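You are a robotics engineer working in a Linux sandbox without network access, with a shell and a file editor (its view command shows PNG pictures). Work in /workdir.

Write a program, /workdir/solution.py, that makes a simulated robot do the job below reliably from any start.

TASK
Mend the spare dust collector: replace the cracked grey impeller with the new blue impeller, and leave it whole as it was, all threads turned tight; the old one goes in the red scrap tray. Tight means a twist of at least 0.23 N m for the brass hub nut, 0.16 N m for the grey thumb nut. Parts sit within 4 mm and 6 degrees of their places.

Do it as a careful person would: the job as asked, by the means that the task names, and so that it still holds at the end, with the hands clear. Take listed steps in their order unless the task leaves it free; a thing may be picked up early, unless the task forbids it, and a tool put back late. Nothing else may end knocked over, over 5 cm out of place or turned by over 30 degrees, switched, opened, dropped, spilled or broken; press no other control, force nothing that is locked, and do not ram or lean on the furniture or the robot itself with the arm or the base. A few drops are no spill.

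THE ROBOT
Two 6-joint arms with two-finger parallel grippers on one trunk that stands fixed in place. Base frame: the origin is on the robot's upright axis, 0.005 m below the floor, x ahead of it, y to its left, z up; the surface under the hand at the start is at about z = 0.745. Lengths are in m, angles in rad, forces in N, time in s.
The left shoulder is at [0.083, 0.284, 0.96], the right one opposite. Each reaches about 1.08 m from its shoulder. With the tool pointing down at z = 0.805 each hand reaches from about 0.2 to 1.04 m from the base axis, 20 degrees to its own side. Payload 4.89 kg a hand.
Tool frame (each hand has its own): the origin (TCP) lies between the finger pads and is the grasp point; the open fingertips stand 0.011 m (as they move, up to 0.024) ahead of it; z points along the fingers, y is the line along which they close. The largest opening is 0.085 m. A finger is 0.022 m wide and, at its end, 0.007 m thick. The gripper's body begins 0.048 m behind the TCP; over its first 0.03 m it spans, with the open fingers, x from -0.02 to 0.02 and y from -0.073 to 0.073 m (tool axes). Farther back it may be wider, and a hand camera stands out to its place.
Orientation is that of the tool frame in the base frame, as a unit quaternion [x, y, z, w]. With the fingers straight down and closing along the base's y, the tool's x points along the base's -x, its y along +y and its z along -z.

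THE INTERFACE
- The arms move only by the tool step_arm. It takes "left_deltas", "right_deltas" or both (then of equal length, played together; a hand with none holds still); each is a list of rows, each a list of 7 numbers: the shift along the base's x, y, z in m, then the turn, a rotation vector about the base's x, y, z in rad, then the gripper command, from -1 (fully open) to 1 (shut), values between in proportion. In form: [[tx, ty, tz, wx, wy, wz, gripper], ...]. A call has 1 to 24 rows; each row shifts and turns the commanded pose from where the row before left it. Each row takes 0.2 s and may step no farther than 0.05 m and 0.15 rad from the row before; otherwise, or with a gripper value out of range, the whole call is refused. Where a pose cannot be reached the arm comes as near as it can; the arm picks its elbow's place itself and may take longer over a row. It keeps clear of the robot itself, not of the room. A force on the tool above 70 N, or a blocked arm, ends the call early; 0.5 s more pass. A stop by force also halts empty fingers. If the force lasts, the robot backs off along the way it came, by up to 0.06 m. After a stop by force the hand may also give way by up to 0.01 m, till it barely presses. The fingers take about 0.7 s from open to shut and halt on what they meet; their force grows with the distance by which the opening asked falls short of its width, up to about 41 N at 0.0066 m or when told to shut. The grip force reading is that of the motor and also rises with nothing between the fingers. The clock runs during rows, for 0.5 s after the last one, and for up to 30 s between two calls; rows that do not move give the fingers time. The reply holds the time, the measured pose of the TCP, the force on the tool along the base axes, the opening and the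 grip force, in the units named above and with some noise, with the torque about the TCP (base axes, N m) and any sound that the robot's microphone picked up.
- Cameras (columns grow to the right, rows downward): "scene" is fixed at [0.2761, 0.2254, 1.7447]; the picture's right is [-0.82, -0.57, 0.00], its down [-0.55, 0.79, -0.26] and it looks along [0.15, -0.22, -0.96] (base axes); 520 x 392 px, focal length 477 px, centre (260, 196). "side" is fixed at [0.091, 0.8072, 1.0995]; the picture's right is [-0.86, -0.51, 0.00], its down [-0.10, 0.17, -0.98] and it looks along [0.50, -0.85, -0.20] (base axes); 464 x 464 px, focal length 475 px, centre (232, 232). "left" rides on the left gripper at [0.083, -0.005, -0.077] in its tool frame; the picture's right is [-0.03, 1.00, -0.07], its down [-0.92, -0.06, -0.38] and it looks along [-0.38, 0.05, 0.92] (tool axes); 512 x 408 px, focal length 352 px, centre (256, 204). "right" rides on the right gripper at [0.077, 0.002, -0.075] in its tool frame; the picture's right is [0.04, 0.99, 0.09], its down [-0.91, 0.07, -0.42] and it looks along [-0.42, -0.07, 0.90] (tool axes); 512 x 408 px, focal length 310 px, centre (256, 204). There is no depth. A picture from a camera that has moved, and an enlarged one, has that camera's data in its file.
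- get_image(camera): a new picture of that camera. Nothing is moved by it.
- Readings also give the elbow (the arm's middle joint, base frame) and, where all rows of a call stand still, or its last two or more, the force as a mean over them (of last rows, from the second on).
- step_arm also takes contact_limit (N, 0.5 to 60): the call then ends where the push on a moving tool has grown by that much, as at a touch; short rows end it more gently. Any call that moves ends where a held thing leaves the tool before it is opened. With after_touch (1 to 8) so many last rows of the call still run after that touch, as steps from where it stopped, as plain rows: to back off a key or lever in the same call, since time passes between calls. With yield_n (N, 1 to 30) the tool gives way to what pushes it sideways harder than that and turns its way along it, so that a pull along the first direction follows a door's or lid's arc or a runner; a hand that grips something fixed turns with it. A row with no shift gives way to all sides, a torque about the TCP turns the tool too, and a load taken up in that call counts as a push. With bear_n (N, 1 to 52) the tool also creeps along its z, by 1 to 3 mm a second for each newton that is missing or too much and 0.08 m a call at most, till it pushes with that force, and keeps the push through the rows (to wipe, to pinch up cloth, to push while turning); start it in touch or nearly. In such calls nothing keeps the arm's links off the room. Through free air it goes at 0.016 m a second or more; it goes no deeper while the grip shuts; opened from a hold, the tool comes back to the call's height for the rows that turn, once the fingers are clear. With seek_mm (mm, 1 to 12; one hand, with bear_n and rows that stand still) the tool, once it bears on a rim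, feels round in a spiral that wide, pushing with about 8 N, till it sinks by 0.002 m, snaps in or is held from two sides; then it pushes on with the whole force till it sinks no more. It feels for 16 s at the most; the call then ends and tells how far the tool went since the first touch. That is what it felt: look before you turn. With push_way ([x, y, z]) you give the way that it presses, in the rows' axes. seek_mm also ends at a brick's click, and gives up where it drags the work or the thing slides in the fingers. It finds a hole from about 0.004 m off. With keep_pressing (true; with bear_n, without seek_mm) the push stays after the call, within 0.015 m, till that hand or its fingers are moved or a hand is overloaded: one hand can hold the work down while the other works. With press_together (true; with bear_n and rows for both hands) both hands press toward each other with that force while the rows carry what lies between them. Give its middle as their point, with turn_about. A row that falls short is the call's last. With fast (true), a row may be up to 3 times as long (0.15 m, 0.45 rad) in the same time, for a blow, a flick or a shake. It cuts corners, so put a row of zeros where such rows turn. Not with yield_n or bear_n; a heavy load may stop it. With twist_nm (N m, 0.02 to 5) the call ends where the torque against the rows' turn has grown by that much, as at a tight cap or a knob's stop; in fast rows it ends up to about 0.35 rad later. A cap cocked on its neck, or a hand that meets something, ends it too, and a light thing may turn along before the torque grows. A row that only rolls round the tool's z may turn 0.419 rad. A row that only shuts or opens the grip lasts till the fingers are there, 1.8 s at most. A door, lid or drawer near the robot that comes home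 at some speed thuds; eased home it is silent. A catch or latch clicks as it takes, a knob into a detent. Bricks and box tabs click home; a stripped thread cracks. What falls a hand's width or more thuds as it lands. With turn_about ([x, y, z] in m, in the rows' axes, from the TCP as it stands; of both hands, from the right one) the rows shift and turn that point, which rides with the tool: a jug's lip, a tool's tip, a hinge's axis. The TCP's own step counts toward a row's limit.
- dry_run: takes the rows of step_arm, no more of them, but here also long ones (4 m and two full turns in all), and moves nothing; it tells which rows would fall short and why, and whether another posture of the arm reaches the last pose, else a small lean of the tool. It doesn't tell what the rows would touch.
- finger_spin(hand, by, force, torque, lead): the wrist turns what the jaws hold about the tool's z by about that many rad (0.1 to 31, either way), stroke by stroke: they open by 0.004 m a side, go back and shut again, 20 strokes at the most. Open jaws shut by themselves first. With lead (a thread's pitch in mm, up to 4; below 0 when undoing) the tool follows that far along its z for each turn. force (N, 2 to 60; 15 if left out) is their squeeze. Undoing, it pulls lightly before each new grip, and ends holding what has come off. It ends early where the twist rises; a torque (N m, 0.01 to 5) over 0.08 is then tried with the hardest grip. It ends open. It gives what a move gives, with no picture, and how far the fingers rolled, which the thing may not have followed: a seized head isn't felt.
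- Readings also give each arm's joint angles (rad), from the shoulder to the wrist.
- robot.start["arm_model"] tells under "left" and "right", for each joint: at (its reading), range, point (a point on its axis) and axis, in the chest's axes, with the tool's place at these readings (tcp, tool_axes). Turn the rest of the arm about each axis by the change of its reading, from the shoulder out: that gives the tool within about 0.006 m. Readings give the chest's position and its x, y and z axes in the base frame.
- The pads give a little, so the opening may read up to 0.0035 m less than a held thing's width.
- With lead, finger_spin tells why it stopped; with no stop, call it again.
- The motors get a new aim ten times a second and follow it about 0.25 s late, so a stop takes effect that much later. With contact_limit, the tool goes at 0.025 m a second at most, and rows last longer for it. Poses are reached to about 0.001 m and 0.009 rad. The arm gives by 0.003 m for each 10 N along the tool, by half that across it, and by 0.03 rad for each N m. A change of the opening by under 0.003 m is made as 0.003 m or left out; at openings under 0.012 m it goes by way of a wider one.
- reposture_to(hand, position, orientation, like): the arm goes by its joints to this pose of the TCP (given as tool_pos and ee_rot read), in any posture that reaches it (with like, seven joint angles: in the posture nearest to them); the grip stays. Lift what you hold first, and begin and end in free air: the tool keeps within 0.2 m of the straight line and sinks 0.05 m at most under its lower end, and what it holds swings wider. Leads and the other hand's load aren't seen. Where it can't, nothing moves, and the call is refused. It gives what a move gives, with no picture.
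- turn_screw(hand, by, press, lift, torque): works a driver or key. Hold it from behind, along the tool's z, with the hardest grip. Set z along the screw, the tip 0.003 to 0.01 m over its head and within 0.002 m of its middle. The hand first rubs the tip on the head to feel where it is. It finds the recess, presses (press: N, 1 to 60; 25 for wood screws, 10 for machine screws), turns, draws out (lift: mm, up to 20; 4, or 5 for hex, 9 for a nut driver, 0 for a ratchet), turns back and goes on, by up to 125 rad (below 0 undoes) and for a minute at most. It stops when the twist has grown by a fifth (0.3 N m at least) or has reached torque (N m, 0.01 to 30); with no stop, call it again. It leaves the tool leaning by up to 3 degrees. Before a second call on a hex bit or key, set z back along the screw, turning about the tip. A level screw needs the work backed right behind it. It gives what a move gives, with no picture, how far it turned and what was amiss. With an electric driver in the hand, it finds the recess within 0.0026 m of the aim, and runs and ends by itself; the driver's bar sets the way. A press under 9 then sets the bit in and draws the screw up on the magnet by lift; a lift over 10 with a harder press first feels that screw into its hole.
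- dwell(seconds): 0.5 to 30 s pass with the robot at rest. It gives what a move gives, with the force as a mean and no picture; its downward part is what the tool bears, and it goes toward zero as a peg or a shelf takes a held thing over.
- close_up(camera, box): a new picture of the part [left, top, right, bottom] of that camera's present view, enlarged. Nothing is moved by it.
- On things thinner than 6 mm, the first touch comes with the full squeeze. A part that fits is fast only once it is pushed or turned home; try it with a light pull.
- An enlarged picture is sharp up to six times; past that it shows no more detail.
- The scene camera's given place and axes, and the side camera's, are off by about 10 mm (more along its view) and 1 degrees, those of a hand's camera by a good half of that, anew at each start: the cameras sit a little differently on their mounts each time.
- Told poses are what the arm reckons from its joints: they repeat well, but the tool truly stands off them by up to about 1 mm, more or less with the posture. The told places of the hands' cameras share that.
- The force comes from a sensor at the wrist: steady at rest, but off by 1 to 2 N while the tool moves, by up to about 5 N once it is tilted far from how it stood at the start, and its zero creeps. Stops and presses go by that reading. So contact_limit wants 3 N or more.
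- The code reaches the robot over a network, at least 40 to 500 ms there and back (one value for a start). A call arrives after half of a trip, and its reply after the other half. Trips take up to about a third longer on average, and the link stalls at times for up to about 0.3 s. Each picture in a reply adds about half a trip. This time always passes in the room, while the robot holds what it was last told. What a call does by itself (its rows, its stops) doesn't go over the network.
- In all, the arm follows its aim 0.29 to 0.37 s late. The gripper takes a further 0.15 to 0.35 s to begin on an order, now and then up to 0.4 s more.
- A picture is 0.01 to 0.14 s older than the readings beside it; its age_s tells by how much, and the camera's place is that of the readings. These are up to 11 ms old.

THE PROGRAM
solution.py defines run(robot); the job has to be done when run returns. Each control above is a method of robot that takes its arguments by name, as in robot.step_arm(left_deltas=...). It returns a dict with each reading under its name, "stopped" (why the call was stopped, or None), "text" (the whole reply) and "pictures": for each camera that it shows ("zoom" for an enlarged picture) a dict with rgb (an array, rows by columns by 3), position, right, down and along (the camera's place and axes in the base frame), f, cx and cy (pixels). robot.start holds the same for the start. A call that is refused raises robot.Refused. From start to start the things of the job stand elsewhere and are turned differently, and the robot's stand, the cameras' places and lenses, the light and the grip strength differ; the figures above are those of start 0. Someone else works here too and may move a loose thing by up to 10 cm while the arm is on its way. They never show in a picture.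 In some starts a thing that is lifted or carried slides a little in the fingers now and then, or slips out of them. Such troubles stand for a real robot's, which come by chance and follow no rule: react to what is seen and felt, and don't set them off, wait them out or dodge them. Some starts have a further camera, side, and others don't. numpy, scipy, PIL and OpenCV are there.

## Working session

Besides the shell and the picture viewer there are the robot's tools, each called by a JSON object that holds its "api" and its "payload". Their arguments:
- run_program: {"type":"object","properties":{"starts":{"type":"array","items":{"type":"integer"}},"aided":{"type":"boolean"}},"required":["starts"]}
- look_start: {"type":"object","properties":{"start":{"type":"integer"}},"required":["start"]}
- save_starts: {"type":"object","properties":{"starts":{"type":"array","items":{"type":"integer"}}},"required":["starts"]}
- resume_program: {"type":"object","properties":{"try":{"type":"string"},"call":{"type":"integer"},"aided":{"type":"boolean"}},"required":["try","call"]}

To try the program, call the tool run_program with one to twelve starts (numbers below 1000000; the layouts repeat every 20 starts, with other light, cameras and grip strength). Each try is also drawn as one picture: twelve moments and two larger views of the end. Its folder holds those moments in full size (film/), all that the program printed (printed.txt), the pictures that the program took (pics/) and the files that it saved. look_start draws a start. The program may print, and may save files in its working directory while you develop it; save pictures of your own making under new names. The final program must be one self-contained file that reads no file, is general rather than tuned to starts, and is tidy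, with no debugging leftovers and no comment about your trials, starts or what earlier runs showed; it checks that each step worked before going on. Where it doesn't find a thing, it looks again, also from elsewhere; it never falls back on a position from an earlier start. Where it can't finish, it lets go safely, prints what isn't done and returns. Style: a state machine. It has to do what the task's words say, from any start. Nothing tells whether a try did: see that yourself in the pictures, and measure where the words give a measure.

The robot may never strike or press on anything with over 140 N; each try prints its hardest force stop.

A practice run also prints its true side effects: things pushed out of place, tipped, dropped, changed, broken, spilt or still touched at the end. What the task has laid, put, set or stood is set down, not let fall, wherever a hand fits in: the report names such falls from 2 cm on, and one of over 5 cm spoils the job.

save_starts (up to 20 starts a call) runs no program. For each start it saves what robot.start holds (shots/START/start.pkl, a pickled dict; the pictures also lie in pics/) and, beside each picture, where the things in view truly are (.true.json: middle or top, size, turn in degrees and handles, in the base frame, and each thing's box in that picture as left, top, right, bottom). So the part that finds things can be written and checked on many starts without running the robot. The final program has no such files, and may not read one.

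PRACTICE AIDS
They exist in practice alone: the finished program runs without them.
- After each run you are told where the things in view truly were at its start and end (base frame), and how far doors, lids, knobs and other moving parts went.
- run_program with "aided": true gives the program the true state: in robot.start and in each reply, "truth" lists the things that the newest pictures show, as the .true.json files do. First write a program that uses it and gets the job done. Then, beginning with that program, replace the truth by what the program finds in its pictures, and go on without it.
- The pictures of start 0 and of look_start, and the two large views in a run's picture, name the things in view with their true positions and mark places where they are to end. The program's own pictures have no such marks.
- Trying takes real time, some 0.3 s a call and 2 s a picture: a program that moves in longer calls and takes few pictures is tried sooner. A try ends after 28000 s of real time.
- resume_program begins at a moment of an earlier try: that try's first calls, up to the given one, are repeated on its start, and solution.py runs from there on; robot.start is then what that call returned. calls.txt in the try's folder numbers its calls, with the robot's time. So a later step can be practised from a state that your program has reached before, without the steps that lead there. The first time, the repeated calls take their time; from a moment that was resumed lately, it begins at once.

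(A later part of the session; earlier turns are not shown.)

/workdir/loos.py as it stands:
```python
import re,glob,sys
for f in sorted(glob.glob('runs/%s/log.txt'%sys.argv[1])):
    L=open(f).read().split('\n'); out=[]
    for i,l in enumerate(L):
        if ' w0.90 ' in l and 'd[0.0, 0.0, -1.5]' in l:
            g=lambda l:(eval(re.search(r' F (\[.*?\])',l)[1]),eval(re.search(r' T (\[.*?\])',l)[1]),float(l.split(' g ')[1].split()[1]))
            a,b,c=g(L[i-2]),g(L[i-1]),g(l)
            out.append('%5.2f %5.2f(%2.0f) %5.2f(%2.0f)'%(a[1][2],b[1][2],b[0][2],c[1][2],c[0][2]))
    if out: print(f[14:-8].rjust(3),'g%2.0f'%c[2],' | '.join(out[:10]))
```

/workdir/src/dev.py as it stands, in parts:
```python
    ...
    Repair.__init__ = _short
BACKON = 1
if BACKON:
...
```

{"api": "run_program", "payload": {"starts": [184,185,186,187,188,189], "aided": true}}

```text
start 184: the program ran to its end; ended at 926 s after 542 calls; force stops 0; side effects: none; picture: runs/024_start184/film.png
truly, at the start (base frame, m): spare dust collector case middle [0.561, 0.111, 0.784], turned -45.0 degrees; blue impeller middle [0.438, -0.217, 0.741], turned -104.0 degrees; fan guard middle [0.561, 0.111, 0.805], turned -45.0 degrees; pleated filter cassette middle [0.561, 0.111, 0.816], turned -45.0 degrees; padded grille middle [0.561, 0.111, 0.827], turned -45.0 degrees; grey thumb nut middle [0.508, 0.165, 0.834], turned -45.0 degrees; grey thumb nut middle [0.614, 0.057, 0.834], turned -45.0 degrees; red scrap tray top [0.618, -0.194, 0.735], turned 96.0 degrees; red scrap tray middle [0.618, -0.194, 0.746], turned -84.0 degrees; small spray bottle middle [0.728, -0.425, 0.843], turned 178.0 degrees; leaflet middle [0.88, -0.05, 0.871], turned -82.0 degrees
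truly, at the end (base frame, m): spare dust collector case middle [0.56, 0.111, 0.784], turned -45.0 degrees; blue impeller middle [0.438, -0.217, 0.741], turned -104.0 degrees; fan guard middle [0.74, 0.31, 0.737], turned -46.0 degrees; pleated filter cassette middle [0.44, -0.009, 0.739], turned -46.0 degrees; padded grille middle [0.459, 0.3, 0.751], turned -46.0 degrees; brass hub nut middle [0.369, 0.179, 0.736], turned 82.0 degrees; grey thumb nut middle [0.689, -0.01, 0.737], turned 151.0 degrees; grey thumb nut middle [0.37, 0.11, 0.737], turned 156.0 degrees; cracked grey impeller middle [0.562, 0.109, 0.764], turned -45.0 degrees; red scrap tray top [0.618, -0.194, 0.735], turned 96.0 degrees
BACKON of take off first thumb nut
BACKON of take off second thumb nut
BACKON of take off hub nut
BACKON of take off hub nut
BACKON of take off hub nut
The dust collector is mended.

start 185: the program ran to its end; ended at 939 s after 553 calls; force stops 0; side effects: none; picture: runs/024_start185/film.png
truly, at the start (base frame, m): spare dust collector case middle [0.437, 0.123, 0.786], turned -66.0 degrees; blue impeller middle [0.347, -0.1, 0.742], turned 5.0 degrees; fan guard middle [0.437, 0.123, 0.806], turned -66.0 degrees; pleated filter cassette middle [0.437, 0.123, 0.818], turned -66.0 degrees; padded grille middle [0.437, 0.123, 0.829], turned -66.0 degrees; grey thumb nut middle [0.406, 0.193, 0.837], turned -66.0 degrees; grey thumb nut middle [0.468, 0.052, 0.837], turned -66.0 degrees; red scrap tray top [0.497, -0.24, 0.735], turned 91.0 degrees; red scrap tray middle [0.497, -0.24, 0.747], turned -89.0 degrees; leaflet middle [0.699, 0.132, 0.874], turned -88.0 degrees; hand gel pump bottle middle [0.472, 0.473, 0.833], turned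 -1.0 degrees; dusting brush middle [0.744, -0.308, 0.791], turned -13.0 degrees
truly, at the end (base frame, m): spare dust collector case middle [0.436, 0.125, 0.786], turned -67.0 degrees; blue impeller middle [0.347, -0.1, 0.742], turned 5.0 degrees; fan guard middle [0.64, 0.56, 0.737], turned -66.0 degrees; pleated filter cassette middle [0.49, -0.05, 0.74], turned -66.0 degrees; padded grille middle [0.39, 0.31, 0.751], turned -66.0 degrees; brass hub nut middle [0.269, 0.14, 0.737], turned 72.0 degrees; grey thumb nut middle [0.291, 0.08, 0.737], turned 136.0 degrees; grey thumb nut middle [0.29, 0.01, 0.737], turned 151.0 degrees; cracked grey impeller middle [0.437, 0.122, 0.765], turned -67.0 degrees; red scrap tray top [0.497, -0.24, 0.735], turned 91.0 degrees; hand gel pump bottle middle [0.472, 0.473, 0.833], turned -1.0 degrees
BACKON of take off first thumb nut
BACKON of take off second thumb nut
BACKON of take off hub nut
BACKON of take off hub nut
BACKON of take off hub nut
The dust collector is mended.

start 186: the program ran to its end; ended at 861 s after 529 calls; force stops 0; side effects: none; picture: runs/024_start186/film.png
truly, at the start (base frame, m): spare dust collector case middle [0.498, 0.276, 0.786], turned -70.0 degrees; blue impeller middle [0.533, 0.042, 0.744], turned 143.0 degrees; fan guard middle [0.498, 0.276, 0.806], turned -70.0 degrees; pleated filter cassette middle [0.498, 0.276, 0.817], turned -70.0 degrees; padded grille middle [0.498, 0.276, 0.828], turned -70.0 degrees; grey thumb nut middle [0.472, 0.346, 0.835], turned -70.0 degrees; grey thumb nut middle [0.524, 0.206, 0.835], turned -70.0 degrees; red scrap tray top [0.544, -0.192, 0.737], turned 94.0 degrees; leaflet middle [0.834, 0.1, 0.86],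 turned -86.0 degrees; red scrap tray middle [0.544, -0.192, 0.748], turned -86.0 degrees
truly, at the end (base frame, m): spare dust collector case middle [0.496, 0.276, 0.786], turned -68.0 degrees; blue impeller middle [0.533, 0.042, 0.744], turned 143.0 degrees; fan guard middle [0.68, 0.411, 0.739], turned -70.0 degrees; pleated filter cassette middle [0.381, 0.02, 0.742], turned -70.0 degrees; padded grille middle [0.421, 0.471, 0.753], turned -70.0 degrees; brass hub nut middle [0.65, 0.11, 0.739], turned 45.0 degrees; grey thumb nut middle [0.35, 0.24, 0.739], turned 106.0 degrees; grey thumb nut middle [0.381, 0.16, 0.739], turned 129.0 degrees; cracked grey impeller middle [0.497, 0.274, 0.766], turned -68.0 degrees; red scrap tray top [0.544, -0.192, 0.737], turned 94.0 degrees; small spray bottle middle [0.503, -0.48, 0.845], turned 169.0 degrees
BACKON of take off first thumb nut
BACKON of take off second thumb nut
BACKON of take off hub nut
BACKON of take off hub nut
BACKON of take off hub nut
The dust collector is mended.

start 187: the program ran to its end; ended at 963 s after 523 calls; force stops 0; side effects: none; picture: runs/024_start187/film.png
truly, at the start (base frame, m): spare dust collector case middle [0.603, 0.147, 0.799], turned -125.0 degrees; blue impeller middle [0.486, -0.26, 0.754], turned 10.0 degrees; fan guard middle [0.603, 0.147, 0.82], turned -125.0 degrees; pleated filter cassette middle [0.603, 0.147, 0.831], turned -125.0 degrees; padded grille middle [0.603, 0.147, 0.843], turned -125.0 degrees; grey thumb nut middle [0.648, 0.21, 0.85], turned -125.0 degrees; grey thumb nut middle [0.559, 0.083, 0.85], turned -125.0 degrees; red scrap tray top [0.669, -0.241, 0.748], turned 80.0 degrees; red scrap tray middle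 [0.669, -0.241, 0.759], turned -100.0 degrees; leaflet middle [0.883, -0.035, 0.884], turned -89.0 degrees
truly, at the end (base frame, m): spare dust collector case middle [0.605, 0.148, 0.799], turned -124.0 degrees; blue impeller middle [0.486, -0.26, 0.754], turned 10.0 degrees; fan guard middle [0.5, 0.419, 0.75], turned -125.0 degrees; pleated filter cassette middle [0.459, 0.24, 0.752], turned -126.0 degrees; padded grille middle [0.739, 0.33, 0.764], turned -126.0 degrees; brass hub nut middle [0.689, -0.03, 0.749], turned 9.0 degrees; grey thumb nut middle [0.411, 0.11, 0.75], turned 100.0 degrees; grey thumb nut middle [0.621, -0.059, 0.75], turned 1.0 degrees; cracked grey impeller middle [0.603, 0.146, 0.778], turned -124.0 degrees; red scrap tray top [0.669, -0.241, 0.748], turned 80.0 degrees
BACKON of take off first thumb nut
BACKON of take off second thumb nut
BACKON of take off hub nut
BACKON of take off hub nut
BACKON of take off hub nut
The dust collector is mended.

start 188: the program ran to its end; ended at 928 s after 537 calls; force stops 0; side effects: none; picture: runs/024_start188/film.png
truly, at the start (base frame, m): spare dust collector case middle [0.474, 0.152, 0.793], turned -87.0 degrees; blue impeller middle [0.5, -0.027, 0.75], turned 104.0 degrees; fan guard middle [0.474, 0.152, 0.814], turned -87.0 degrees; pleated filter cassette middle [0.474, 0.152, 0.825], turned -87.0 degrees; padded grille middle [0.474, 0.152, 0.837], turned -87.0 degrees; grey thumb nut middle [0.471, 0.229, 0.844], turned -87.0 degrees; grey thumb nut middle [0.478, 0.076, 0.844], turned -87.0 degrees; red scrap tray top [0.481, -0.298, 0.743], turned 112.0 degrees; small spray bottle middle [0.553, 0.43, 0.851], turned -94.0 degrees; hand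 gel pump bottle middle [0.698, 0.293, 0.841], turned -117.0 degrees; leaflet middle [0.787, -0.084, 0.872], turned -84.0 degrees; red scrap tray middle [0.481, -0.298, 0.753], turned -68.0 degrees
truly, at the end (base frame, m): spare dust collector case middle [0.473, 0.152, 0.793], turned -87.0 degrees; blue impeller middle [0.5, -0.027, 0.75], turned 104.0 degrees; fan guard middle [0.42, 0.551, 0.745], turned -88.0 degrees; pleated filter cassette middle [0.36, -0.03, 0.748], turned -87.0 degrees; padded grille middle [0.42, 0.351, 0.759], turned -88.0 degrees; brass hub nut middle [0.55, -0.139, 0.745], turned -3.0 degrees; grey thumb nut middle [0.321, 0.149, 0.745], turned 33.0 degrees; grey thumb nut middle [0.61, -0.08, 0.745], turned 134.0 degrees; cracked grey impeller middle [0.473, 0.149, 0.773], turned -87.0 degrees; red scrap tray top [0.481, -0.298, 0.743], turned 112.0 degrees
BACKON of take off first thumb nut
BACKON of take off second thumb nut
BACKON of take off hub nut
BACKON of take off hub nut
BACKON of take off hub nut
The dust collector is mended.

start 189: the program ran to its end; ended at 1050 s after 528 calls; force stops 0; side effects: none; picture: runs/024_start189/film.png
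truly, at the start (base frame, m): spare dust collector case middle [0.424, 0.166, 0.786], turned -71.0 degrees; blue impeller middle [0.377, -0.069, 0.743], turned -142.0 degrees; fan guard middle [0.424, 0.166, 0.807], turned -71.0 degrees; pleated filter cassette middle [0.424, 0.166, 0.818], turned -71.0 degrees; padded grille middle [0.424, 0.166, 0.829], turned -71.0 degrees; grey thumb nut middle [0.4, 0.237, 0.836], turned -71.0 degrees; grey thumb nut middle [0.448, 0.094, 0.836], turned -71.0 degrees; red scrap tray top [0.564, -0.205, 0.736], turned 102.0 degrees; bag of cotton pads middle [0.658, 0.538, 0.832], turned 173.0 degrees; red scrap tray middle [0.564, -0.205, 0.747], turned -78.0 degrees; leaflet middle [0.779, 0.159, 0.863], turned -70.0 degrees
truly, at the end (base frame, m): spare dust collector case middle [0.424, 0.165, 0.786], turned -71.0 degrees; blue impeller middle [0.377, -0.069, 0.743], turned -142.0 degrees; fan guard middle [0.55, -0.001, 0.739], turned -72.0 degrees; pleated filter cassette middle [0.37, 0.56, 0.741], turned -72.0 degrees; padded grille middle [0.42, 0.379, 0.753], turned -72.0 degrees; brass hub nut middle [0.58, 0.409, 0.738], turned 55.0 degrees; grey thumb nut middle [0.311, 0.03, 0.739], turned 119.0 degrees; grey thumb nut middle [0.3, 0.111, 0.739], turned 135.0 degrees; cracked grey impeller middle [0.425, 0.162, 0.766], turned -71.0 degrees; red scrap tray top [0.564, -0.205, 0.736], turned 102.0 degrees
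BACKON of take off first thumb nut
BACKON of take off second thumb nut
BACKON of take off hub nut
BACKON of take off hub nut
BACKON of take off hub nut
The dust collector is mended.
```

```bash
cd /workdir && python3 loos.py '024_*' | cut -c1-260; grep -c "w-2.90 {'twist_nm': 0.1}" runs/024_*/log.txt; sed -i 's/^BACKON = 1/BACKON = 0/' src/dev.py
```

```text
184 g69  0.10 -0.01(12) -0.01(18) |  0.01  0.02(12) -0.01(18) |  0.08  0.17(13) -0.01(15) |  0.03  0.03(10) -0.03(16) |  0.03  0.10(14) -0.03(17) |  0.01  0.02(12) -0.02(17) |  0.00  0.00(12) -0.02(17) |  0.00  0.03(12) -0.01(17)
185 g53  0.20 -0.10(11) -0.01(19) |  0.00  0.00(14) -0.02(20) |  0.09  0.01(12)  0.00(17) |  0.03  0.03(12) -0.01(17) | -0.03 -0.01(12) -0.01(20) |  0.04  0.05(14) -0.02(19) |  0.02  0.02(14) -0.01(19) |  0.01  0.01(14) -0.01(22)
186 g81 -0.16  0.17(14)  0.00(17) | -0.01  0.00(14) -0.04(19) | -0.11  0.11(15) -0.02(18) |  0.02  0.01(13) -0.02(17) | -0.04  0.01(13) -0.02(19) |  0.02  0.00(13) -0.01(19) |  0.00  0.01(13) -0.03(19) |  0.00  0.02(13) -0.01(19)
187 g95  0.08 -0.12( 9) -0.02(16) | -0.13  0.12(12)  0.00(16) |  0.02  0.03(12) -0.03(17) |  0.11  0.19(13)  0.00(17) |  0.01  0.01(12) -0.03(16) |  0.02  0.02(11) -0.02(16) |  0.03  0.04(12) -0.03(16)
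188 g85 -0.15  0.17(13) -0.03(18) |  0.02  0.00(13) -0.03(21) | -0.01  0.01(11) -0.03(17) | -0.14 -0.18(10) -0.02(18) |  0.01  0.00(14) -0.01(18) |  0.01  0.01(13) -0.03(18) |  0.01  0.01(14) -0.02(18)
189 g76  0.07 -0.11(12)  0.00(19) |  0.04  0.05(14)  0.00(20) | -0.08  0.08(12)  0.00(18) |  0.02  0.03(12) -0.01(18) |  0.07  0.11(17)  0.01(19) |  0.05  0.04(14)  0.01(20) |  0.05  0.05(14)  0.01(19) |  0.03  0.03(14)  0.03(20)
runs/024_start184/log.txt:5
runs/024_start185/log.txt:5
runs/024_start186/log.txt:5
runs/024_start187/log.txt:4
runs/024_start188/log.txt:4
runs/024_start189/log.txt:5
```

```bash
cd /workdir && cat src/1_geometry.py
```

```text
"""Replace the impeller of the spare dust collector.

The unit is taken apart from the top (thumb nuts, grille, filter, guard, hub nut,
impeller), the parts are laid on free table, the cracked impeller goes into the
tray, and the unit is built up again with the blue one.  Parts are located by
fitting their outlines to pictures; the hand camera is calibrated on the unit.
"""
import itertools
from collections import Counter, defaultdict, namedtuple

import cv2
import numpy as np
from scipy import fft, ndimage, optimize
from scipy.spatial.transform import Rotation

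MM = 0.001
UP = np.array([0.0, 0.0, 1.0])
NOMINAL_TABLE_Z = 0.745
OVERVIEW = 0.38
LOOSE_THINGS_HEIGHT = 0.12
TRAY_FLOOR = 0.004
THREAD_LENGTH = 0.0063
RISE_PER_RADIAN = 0.001 / (2 * np.pi)
PRESS = 0.005
SEATED = 0.0018
EDGE_GRIP = 0.02
TOPPLE = 0.72
MAKESHIFTS = ((0, 0), (0.25, 0), (0, 4), (0.25, 4), (0.5, 0), (0.75, -3))


class Setback(Exception):
    """An action did not work; the part is looked for and the step is tried again."""


class Hopeless(Exception):
    """The job cannot be finished."""


# --------------------------------------------------------------------------- geometry

def turn(vector):
    return Rotation.from_rotvec(vector).as_matrix()


def turn_vector(matrix):
    return Rotation.from_matrix(matrix).as_rotvec()


def wrap(angle, period=2 * np.pi):
    return (angle + period / 2) % period - period / 2


def unit(vectors):
    return vectors / (np.linalg.norm(vectors, axis=-1, keepdims=True) + 1e-12)


class Pose:
    """A position p and a rotation matrix R."""

    def __init__(self, p=(0, 0, 0), R=None, yaw=0.0):
        self.p = np.array(p, float)
        self.R = turn(yaw * UP) if R is None else R

    def __matmul__(self, other):
        return Pose(self.apply(other.p), self.R @ other.R)

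    def apply(self, points):
        return np.asarray(points) @ self.R.T + self.p

    def inverse(self):
        return Pose(-self.p @ self.R, self.R.T)

    def shifted(self, shift):
        return Pose(self.p + shift, self.R)

    def at_height(self, z):
        return Pose([*self.p[:2], z], self.R)

    def levelled(self):
        return Pose(self.p, yaw=self.yaw)

    def angle_to(self, other):
        return np.linalg.norm(turn_vector(other.R @ self.R.T))

    @property
    def yaw(self):
        return np.arctan2(self.R[1, 0] - self.R[0, 1], self.R[0, 0] + self.R[1, 1])

    @property
    def tilt(self):
        return np.arccos(np.clip(self.R[2, 2], -1, 1))


def flat_distance(a, b):
    return float(np.hypot(a[0] - b[0], a[1] - b[1]))


# --------------------------------------------------------------------------- part models

class Shape:
    """A part's form in mm at nominal size, with its origin amid its underside.

    ledges: (start, end, drop), a top edge with a wall that deep on its right side
    circles: (x, y, z, radius)
    cylinders: (x, y, bottom, top, radius), which both show and hide edges
    boxes: (low corner, high corner), which only hide edges
    paint: for each colour, points that show it
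    folds: the order of its symmetry about z, 0 for a round part
    """

    def __init__(self, height=0, radius=0, folds=1, ledges=(), circles=(), cylinders=(),
                 boxes=(), paint=None):
        self.height, self.radius, self.folds = height, radius, folds
        self.ledges = [(np.array(a, float), np.array(b, float), drop) for a, b, drop in ledges]
        self.circles = list(circles) + [(x, y, z, r) for x, y, *ends, r in cylinders for z in ends]
        self.cylinders = cylinders
        self.boxes = np.array(boxes, float)
        self.paint = {name: np.array(points, float) for name, points in (paint or {}).items()}

    def outline(self, eye, pixel):
        """Points and tangents of the edges seen from eye, where a pixel is so many mm."""
        spacing = float(np.clip(4 * pixel, 0.5, 5))
        lines, points, tangents = [], [], []
        for a, b, drop in self.ledges:
            outward = unit(np.array([b[1] - a[1], a[0] - b[0], 0]))
            wall = drop * (outward @ (eye - a)) / max(eye[2] - a[2] + drop, 1) / pixel
            if wall < 0.8:
                lines.append((a, b))
            elif wall > 3.5:
                lines += [(a, b), (a - drop * UP, b - drop * UP)]
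            elif pixel > 1.2:
                lines.append((a - drop * UP / 2, b - drop * UP / 2))
        for x, y, bottom, top, r in self.cylinders:
            away = flat_distance(eye, (x, y))
            if away > 1.5 * r:
                for sign in (-1, 1):
                    angle = np.arctan2(eye[1] - y, eye[0] - x) + sign * np.arccos(r / away)
                    foot = np.array([x + r * np.cos(angle), y + r * np.sin(angle), 0])
                    lines.append((foot + bottom * UP, foot + top * UP))
        for a, b in lines:
            sight = unit(eye - a)
            seen_length = np.linalg.norm(b - a - sight * (sight @ (b - a)))
            count = max(1, round(seen_length / spacing))
            points.append(a + np.outer((np.arange(count) + 0.5) / count, b - a))
            tangents.append(np.tile(unit(b - a), (count, 1)))
        for x, y, z, r in self.circles:
            spokes = ring(1, 0, max(12, round(2 * np.pi * r / spacing)))
            points.append(r * spokes + (x, y, z))
            tangents.append(spokes[:, [1, 0, 2]] * (-1, 1, 0))
        return np.vstack(points), np.vstack(tangents)

    def hides(self, points, eye, skin=0.25):
        """Tell for each point whether the line to eye passes through the part."""
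        ray = eye - points
        ray[np.abs(ray) < 1e-6] = 1e-6
        hidden = np.zeros(len(points), bool)
        for low, high in self.boxes:
            a, b = (low + skin - points) / ray, (high - skin - points) / ray
            hidden |= (np.minimum(a, b).max(1).clip(0, None)
                       < np.maximum(a, b).min(1).clip(None, 1))
        for x, y, bottom, top, r in self.cylinders:
            offset = points[:, :2] - (x, y)
            speed = (ray[:, :2] ** 2).sum(1)
            middle = -(offset * ray[:, :2]).sum(1) / speed
            half = np.sqrt((middle ** 2 - ((offset ** 2).sum(1) - (r - skin) ** 2) / speed)
                           .clip(0, None))
            a = (bottom + skin - points[:, 2]) / ray[:, 2]
            b = (top - skin - points[:, 2]) / ray[:, 2]
            hidden |= (np.maximum(np.minimum(a, b), middle - half).clip(0, None)
                       < np.minimum(np.maximum(a, b), middle + half).clip(None, 1))
        return hidden


def ring(radius, z, count):
    angles = np.arange(count) * 2 * np.pi / count
    return np.stack([radius * np.cos(angles), radius * np.sin(angles), np.full(count, z)], 1)


def grid(xs, ys, z):
    return [(x, y, z) for x in xs for y in ys]


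def block(x0, x1, y0, y1, z, drop):
    """The four top edges of a block."""
    corners = [(x0, y0, z), (x1, y0, z), (x1, y1, z), (x0, y1, z)]
    return [(corners[i - 1], corners[i], drop) for i in range(4)]


def pit(x0, x1, y0, y1, z, drop):
    """The four top edges of an opening."""
    return [(b, a, drop) for a, b, _ in block(x0, x1, y0, y1, z, drop)]


def bar(x0, x1, half_length, z, drop):
    """The two long top edges of a bar that runs along y."""
    return block(x0, x1, -half_length, half_length, z, drop)[::2]


def frame(outer, inner_x, inner_y, bottom, top):
    """The four solid sides of a square frame."""
    return [((-outer, -outer, bottom), (-inner_x, outer, top)),
            ((inner_x, -outer, bottom), (outer, outer, top)),
            ((-outer, -outer, bottom), (outer, -inner_y, top)),
            ((-outer, inner_y, bottom), (outer, outer, top))]


def nut_shape(height, colour):
    return Shape(height, 11.3, 0, cylinders=[(0, 0, 0.8, height - 0.7, 10.8)],
                 circles=2 * [(0, 0, 0, 2.7), (0, 0, height, 2.7)],
                 paint={colour: np.vstack([ring(6.5, 0, 12), ring(6.5, height, 12),
                                           ring(11, height / 2, 8)])})


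def rim_shape(nut):
    """What shows of a nut that stands on edge."""
    return Shape(nut.height, nut.radius, 0, cylinders=[(0, 0, 0.3, nut.height - 0.3, 11)],
                 paint={colour: ring(10.8, nut.height / 2, 24) for colour in nut.paint})


def impeller_shape(colour):
    corners = [(17.5, -8.5), (46, -17.3), (54.1, -2.4), (52.4, 4.8), (48.2, 17.1), (17.5, 8.3)]
    blade = np.array([(x, y, 7.9 + 0.23 * y) for x, y in corners])
    blades = [blade @ turn(k * 2 * np.pi / 5 * UP).T for k in range(5)]
    return Shape(20.8, 55, 5, cylinders=[(0, 0, 8, 20.8, 15.9)], circles=[(0, 0, 20.8, 2.85)],
                 ledges=[(a, b, 0) for edge in blades for a, b in zip(edge, edge[1:])],
                 paint={colour: np.vstack([ring(13, 20.8, 8), ring(38, 8, 5), ring(47, 8, 5)])})


HALF = 84.5
STUD_X, STUD_TOP, SHAFT_TOP = 73.2, 104.0, 52.0
PAD_Y = -51.6

CASE = Shape(
    STUD_TOP, 120, 2,
    ledges=(block(-83.9, 83.9, -84.2, 84.2, 64.5, 0) + pit(-65.7, 65.7, -70, 70, 64.1, 0)),
    boxes=(frame(83.9, 65.7, 70, 0, 64.1) + [((-66, -70, 0), (66, 70, 11))]
           + [((x - 2.5, -2.5, 64), (x + 2.5, 2.5, STUD_TOP)) for x in (-STUD_X, STUD_X)]),
    paint={"light": grid((-75, 75), (-70, -40, 40, 70), 65) + grid((-40, 0, 40), (-77, 77), 65)})
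GUARD = Shape(
    8.4, 120, 2,
    ledges=(block(-84.4, 84.4, -84.4, 84.4, 8, 8) + pit(-60, 60, -60.2, 60.2, 7.7, 7.7)[1::2]
            + bar(-4.8, 4.8, 58, 7, 7)),
    circles=[(x, 0, 8.2, 3.5) for x in (-STUD_X, STUD_X)],
    boxes=(frame(84.35, 61.8, 60.2, 0, 7.8) + [((-4.7, -61, 0), (4.7, 61, 7.8))]
           + [((x - 1.9, -61, 3), (x + 1.9, 61, 8.9)) for x in (-51, -38.6, -26, 26, 38.6, 51)]),
    paint={"dark": grid((-76, 76), (-70, -40, 40, 70), 8.4) + grid((-40, 0, 40), (-76, 76), 8.4)
           + grid((0,), (-45, -15, 15, 45), 8.4)})
FILTER = Shape(
    17, 88, 2,
    ledges=(block(-62, 62, -62, 62, 16.6, 15) + pit(-58.2, 58.2, -58.2, 58.2, 16.6, 0)
            + bar(-4.5, 4.5, 56, 16.6, 14) + bar(-22.6, 22.6, 56, 16.6, 0)),
    boxes=frame(62, 22.7, 58.3, 0, 16.8) + [((-62, -62, 0), (62, 62, 3))],
    paint={"green": grid((-60.2, 0, 60.2), (-45, -15, 15, 45), 17)
           + grid((-40, -12, 12, 40), (-60.2, 60.2), 17)})
GRILLE = Shape(
    20, 120, 1,
    ledges=(block(-HALF, HALF, -HALF, HALF, 20, 20)
            + [((-58, -30, 20), (-58, 66, 20), 0), ((58, 66, 20), (58, -30, 20), 0)]
            + [ledge for y in (63.75, 33.75, 3.75, -18.75)
               for ledge in pit(-40, 40, y, y + 3.1, 20, 3)[1::2]]),
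    circles=[(x, 0, 20, 3.2) for x in (-STUD_X, STUD_X)],
    boxes=[((-HALF, -HALF, 0), (HALF, HALF, 20)), ((-52, PAD_Y - 16, 19), (52, PAD_Y + 16, 39))],
    paint={"pink": grid((-40, -20, 0, 20, 40), (PAD_Y - 6, PAD_Y + 6), 39)})
MOTOR = Shape(cylinders=[(0, 0, 0, 23, 17), (0, 0, 0, SHAFT_TOP, 2.7)])
THUMB_NUT = nut_shape(12.2, "grey")
HUB_NUT = nut_shape(11.3, "brass")
OLD_IMPELLER = impeller_shape("grey")
NEW_IMPELLER = impeller_shape("blue")
TRAY = Shape(
    30, 110, 4,
    ledges=(bar(-79, 79, 68, 30, 0) + block(-68, 68, -79, 79, 30, 0)[1::2]),
    boxes=frame(83, 76, 76, 0, 30) + [((-79, -79, 0), (79, 79, 4))],
    paint={"red": grid((-62, 62), (-62, -30, 30, 62), 15)})


def fingertip_reach(gap):
    """How far the fingertips stand ahead of the TCP at this opening."""
    return float(np.interp(gap, (0.022, 0.03, 0.045, 0.06, 0.085),
                           (0.024, 0.0234, 0.0216, 0.0187, 0.0107)))


def finger_shape(gap):
    """The two fingers as solids in the tool frame."""
    inner, tip = gap / 2 / MM - 0.8, fingertip_reach(gap) / MM + 1
    links = [(12.5, 9, tip - 42, tip), (9, 16, tip - 50, tip - 3), (16, 50, tip - 85, tip - 37)]
    return Shape(boxes=[((-x, y, z0), (x, y + thick, z1))
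                        for x, thick, z0, z1 in links for y in (inner, -inner - thick)])


def hand_underside(gap):
    """Points on what faces down on the closing fingers, their links, the gripper's body and its camera."""
    inner = gap / 2 / MM
    faces = [(11, inner - 5, inner + 7.5, -23.5), (13.5, inner, inner + 14, 3),
             (13.5, inner, inner + 23, 14), (13.5, inner, inner + 32, 22), (20, 0, inner + 13, 17),
             (10, 0, inner + 41, 40), (10, 0, inner + 50, 60), (32, 0, 42, 63)]
    gripper = [grid(np.linspace(-half, half, 5), side * np.linspace(near, far, 4), z)
               for half, near, far, z in faces for side in (-1, 1)]
    return MM * np.vstack([*gripper, grid(range(-110, -40, 10), range(-40, 50, 10), 50)])


class Thing:
    """A shape of a certain size, where it is believed to be, and whether it may lie askew."""

    def __init__(self, name, shape, pose=None, scale=1.03):
        self.name, self.shape, self.pose, self.scale = name, shape, pose, scale
        self.askew = False

    @property
    def mm(self):
        return self.scale * MM

    @property
    def height(self):
        return self.shape.height * self.mm

    @property
    def radius(self):
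        return self.shape.radius * self.mm

    @property
    def levels(self):
        """The heights of its upper faces over its underside."""
        return np.unique([self.shape.height, *(high[2] for _, high in self.shape.boxes)]) * self.mm

    @property
    def full_height(self):
        return self.levels[-1]

    @property
    def top(self):
        return self.pose.p[2] + self.full_height + self.radius * np.sin(self.pose.tilt)

    def hides(self, points, eye, skin=0.25):
        local = self.pose.inverse()
        return self.shape.hides(local.apply(points) / self.mm, local.apply(eye) / self.mm, skin)

    def screen(self):
        """What hides other things: for an impeller, the whole disc that its blades sweep."""
        if len(self.shape.boxes) or not self.shape.folds:
            return self
        disc = Shape(cylinders=[*self.shape.cylinders, (0, 0, 6, 10, self.shape.radius)])
        return Thing(self.name, disc, self.pose, self.scale)

    def covers(self, points, margin=0.0):
        """Tell for each point whether it lies within margin of the thing, seen from above."""
        local = np.abs(self.pose.levelled().inverse().apply(points)[..., :2])
        if len(self.shape.boxes):
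            return local.max(-1) < self.radius / np.sqrt(2) + margin
        return np.linalg.norm(local, axis=-1) < self.radius + margin

    def nearest_twin(self, pose, yaw):
        """Of the poses in which the thing looks the same, the one turned most like yaw."""
        folds = self.shape.folds
        rest = wrap(pose.yaw - yaw, 2 * np.pi / folds) if folds else 0.0
        return pose @ Pose(yaw=yaw + rest - pose.yaw)


class Part(Thing):
    """A part that comes out of the unit.  Lengths are in mm at nominal size.

    seat: x and z of its place in the case
    guide: the height at which the stud, shaft or rib that guides it ends
    grip: y and z of the fingertips on it, and the hand's yaw against it
    width, slack: its width there, and how much wider the fingers open
    torque: for a nut, the twist that counts as tight
    """

    def __init__(self, name, shape, seat, guide, grip, width, slack, torque=0.0):
        super().__init__(name, shape)
        self.seat_at, self.guide, self.grip_at = seat, guide, grip
        self.width, self.slack, self.torque = width, slack, torque
        self.round = not len(shape.boxes)
        self.spot, self.threaded = None, bool(torque)
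        self.tight, self.tight_passes = False, 0

    @property
    def seat(self):
        return Pose(self.mm * np.array([self.seat_at[0], 0, self.seat_at[1]]))

    @property
    def guided(self):
        """How far above its seat the part meets its guide."""
        return (self.guide - self.seat_at[1]) * self.mm

    @property
    def grip(self):
        y, z, yaw = self.grip_at
        return Pose([0, y * self.mm, z * self.mm + fingertip_reach(self.width * self.mm)], yaw=yaw)

    @property
    def opening(self):
        return self.width * self.mm + self.slack * MM

    @property
    def turns(self):
        """Turns of the hand about its own axis that give an equal grip."""
        count = (self.shape.folds or 24) if self.round else 2
        return [Pose(yaw=2 * np.pi * k / count) for k in range(count)]

    @property
    def underside(self):
        if self.round:
            return np.vstack([ring(self.radius * share, 0, 16) for share in (0.5, 1)])
        steps = np.linspace(-1, 1, 7) * self.radius / np.sqrt(2)
        return np.array(grid(steps, steps, 0))

    @property
    def on_edge(self):
        return bool(self.torque and self.pose.tilt > 0.9)

    def grasps(self, by_faces=False):
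        """The poses of the hand that grip the part where it is; a nut on edge by its rim or its faces."""
        if self.on_edge:
            x, y, _ = self.pose.R[:, 2]
            point = self.pose.apply(self.height / 2 * UP) + EDGE_GRIP * UP
            return [Pose(point, yaw=np.arctan2(y, x) + np.pi * (half + by_faces / 2)) for half in (0, 1)]
        return [self.pose @ self.grip @ turned for turned in self.turns]

    def makeshift_grasps(self):
        """Choices of grasps for a tight place: the hand leans, and its fingertips stand some mm aside."""
        pivot = Pose((EDGE_GRIP if self.on_edge else fingertip_reach(self.width * self.mm)) * UP)
        for by_faces, (lean, aside) in itertools.product(range(1 + self.on_edge), MAKESHIFTS):
            rise = (not self.on_edge) * (8 + aside) * np.sin(lean) * MM * UP
            yield [hand @ pivot.inverse() @ Pose(rise, turn([0, side * lean, 0]))
                   @ pivot.shifted((side * aside * MM, 0, 0))
                   for hand in self.grasps(by_faces) for side in (-1, 1)]

    def fills(self, gap):
        widths = (self.width, self.shape.height) if self.on_edge else (self.width,)
        return any(-4.5 * MM < gap - width * self.mm < 1.8 * MM for width in widths)
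```

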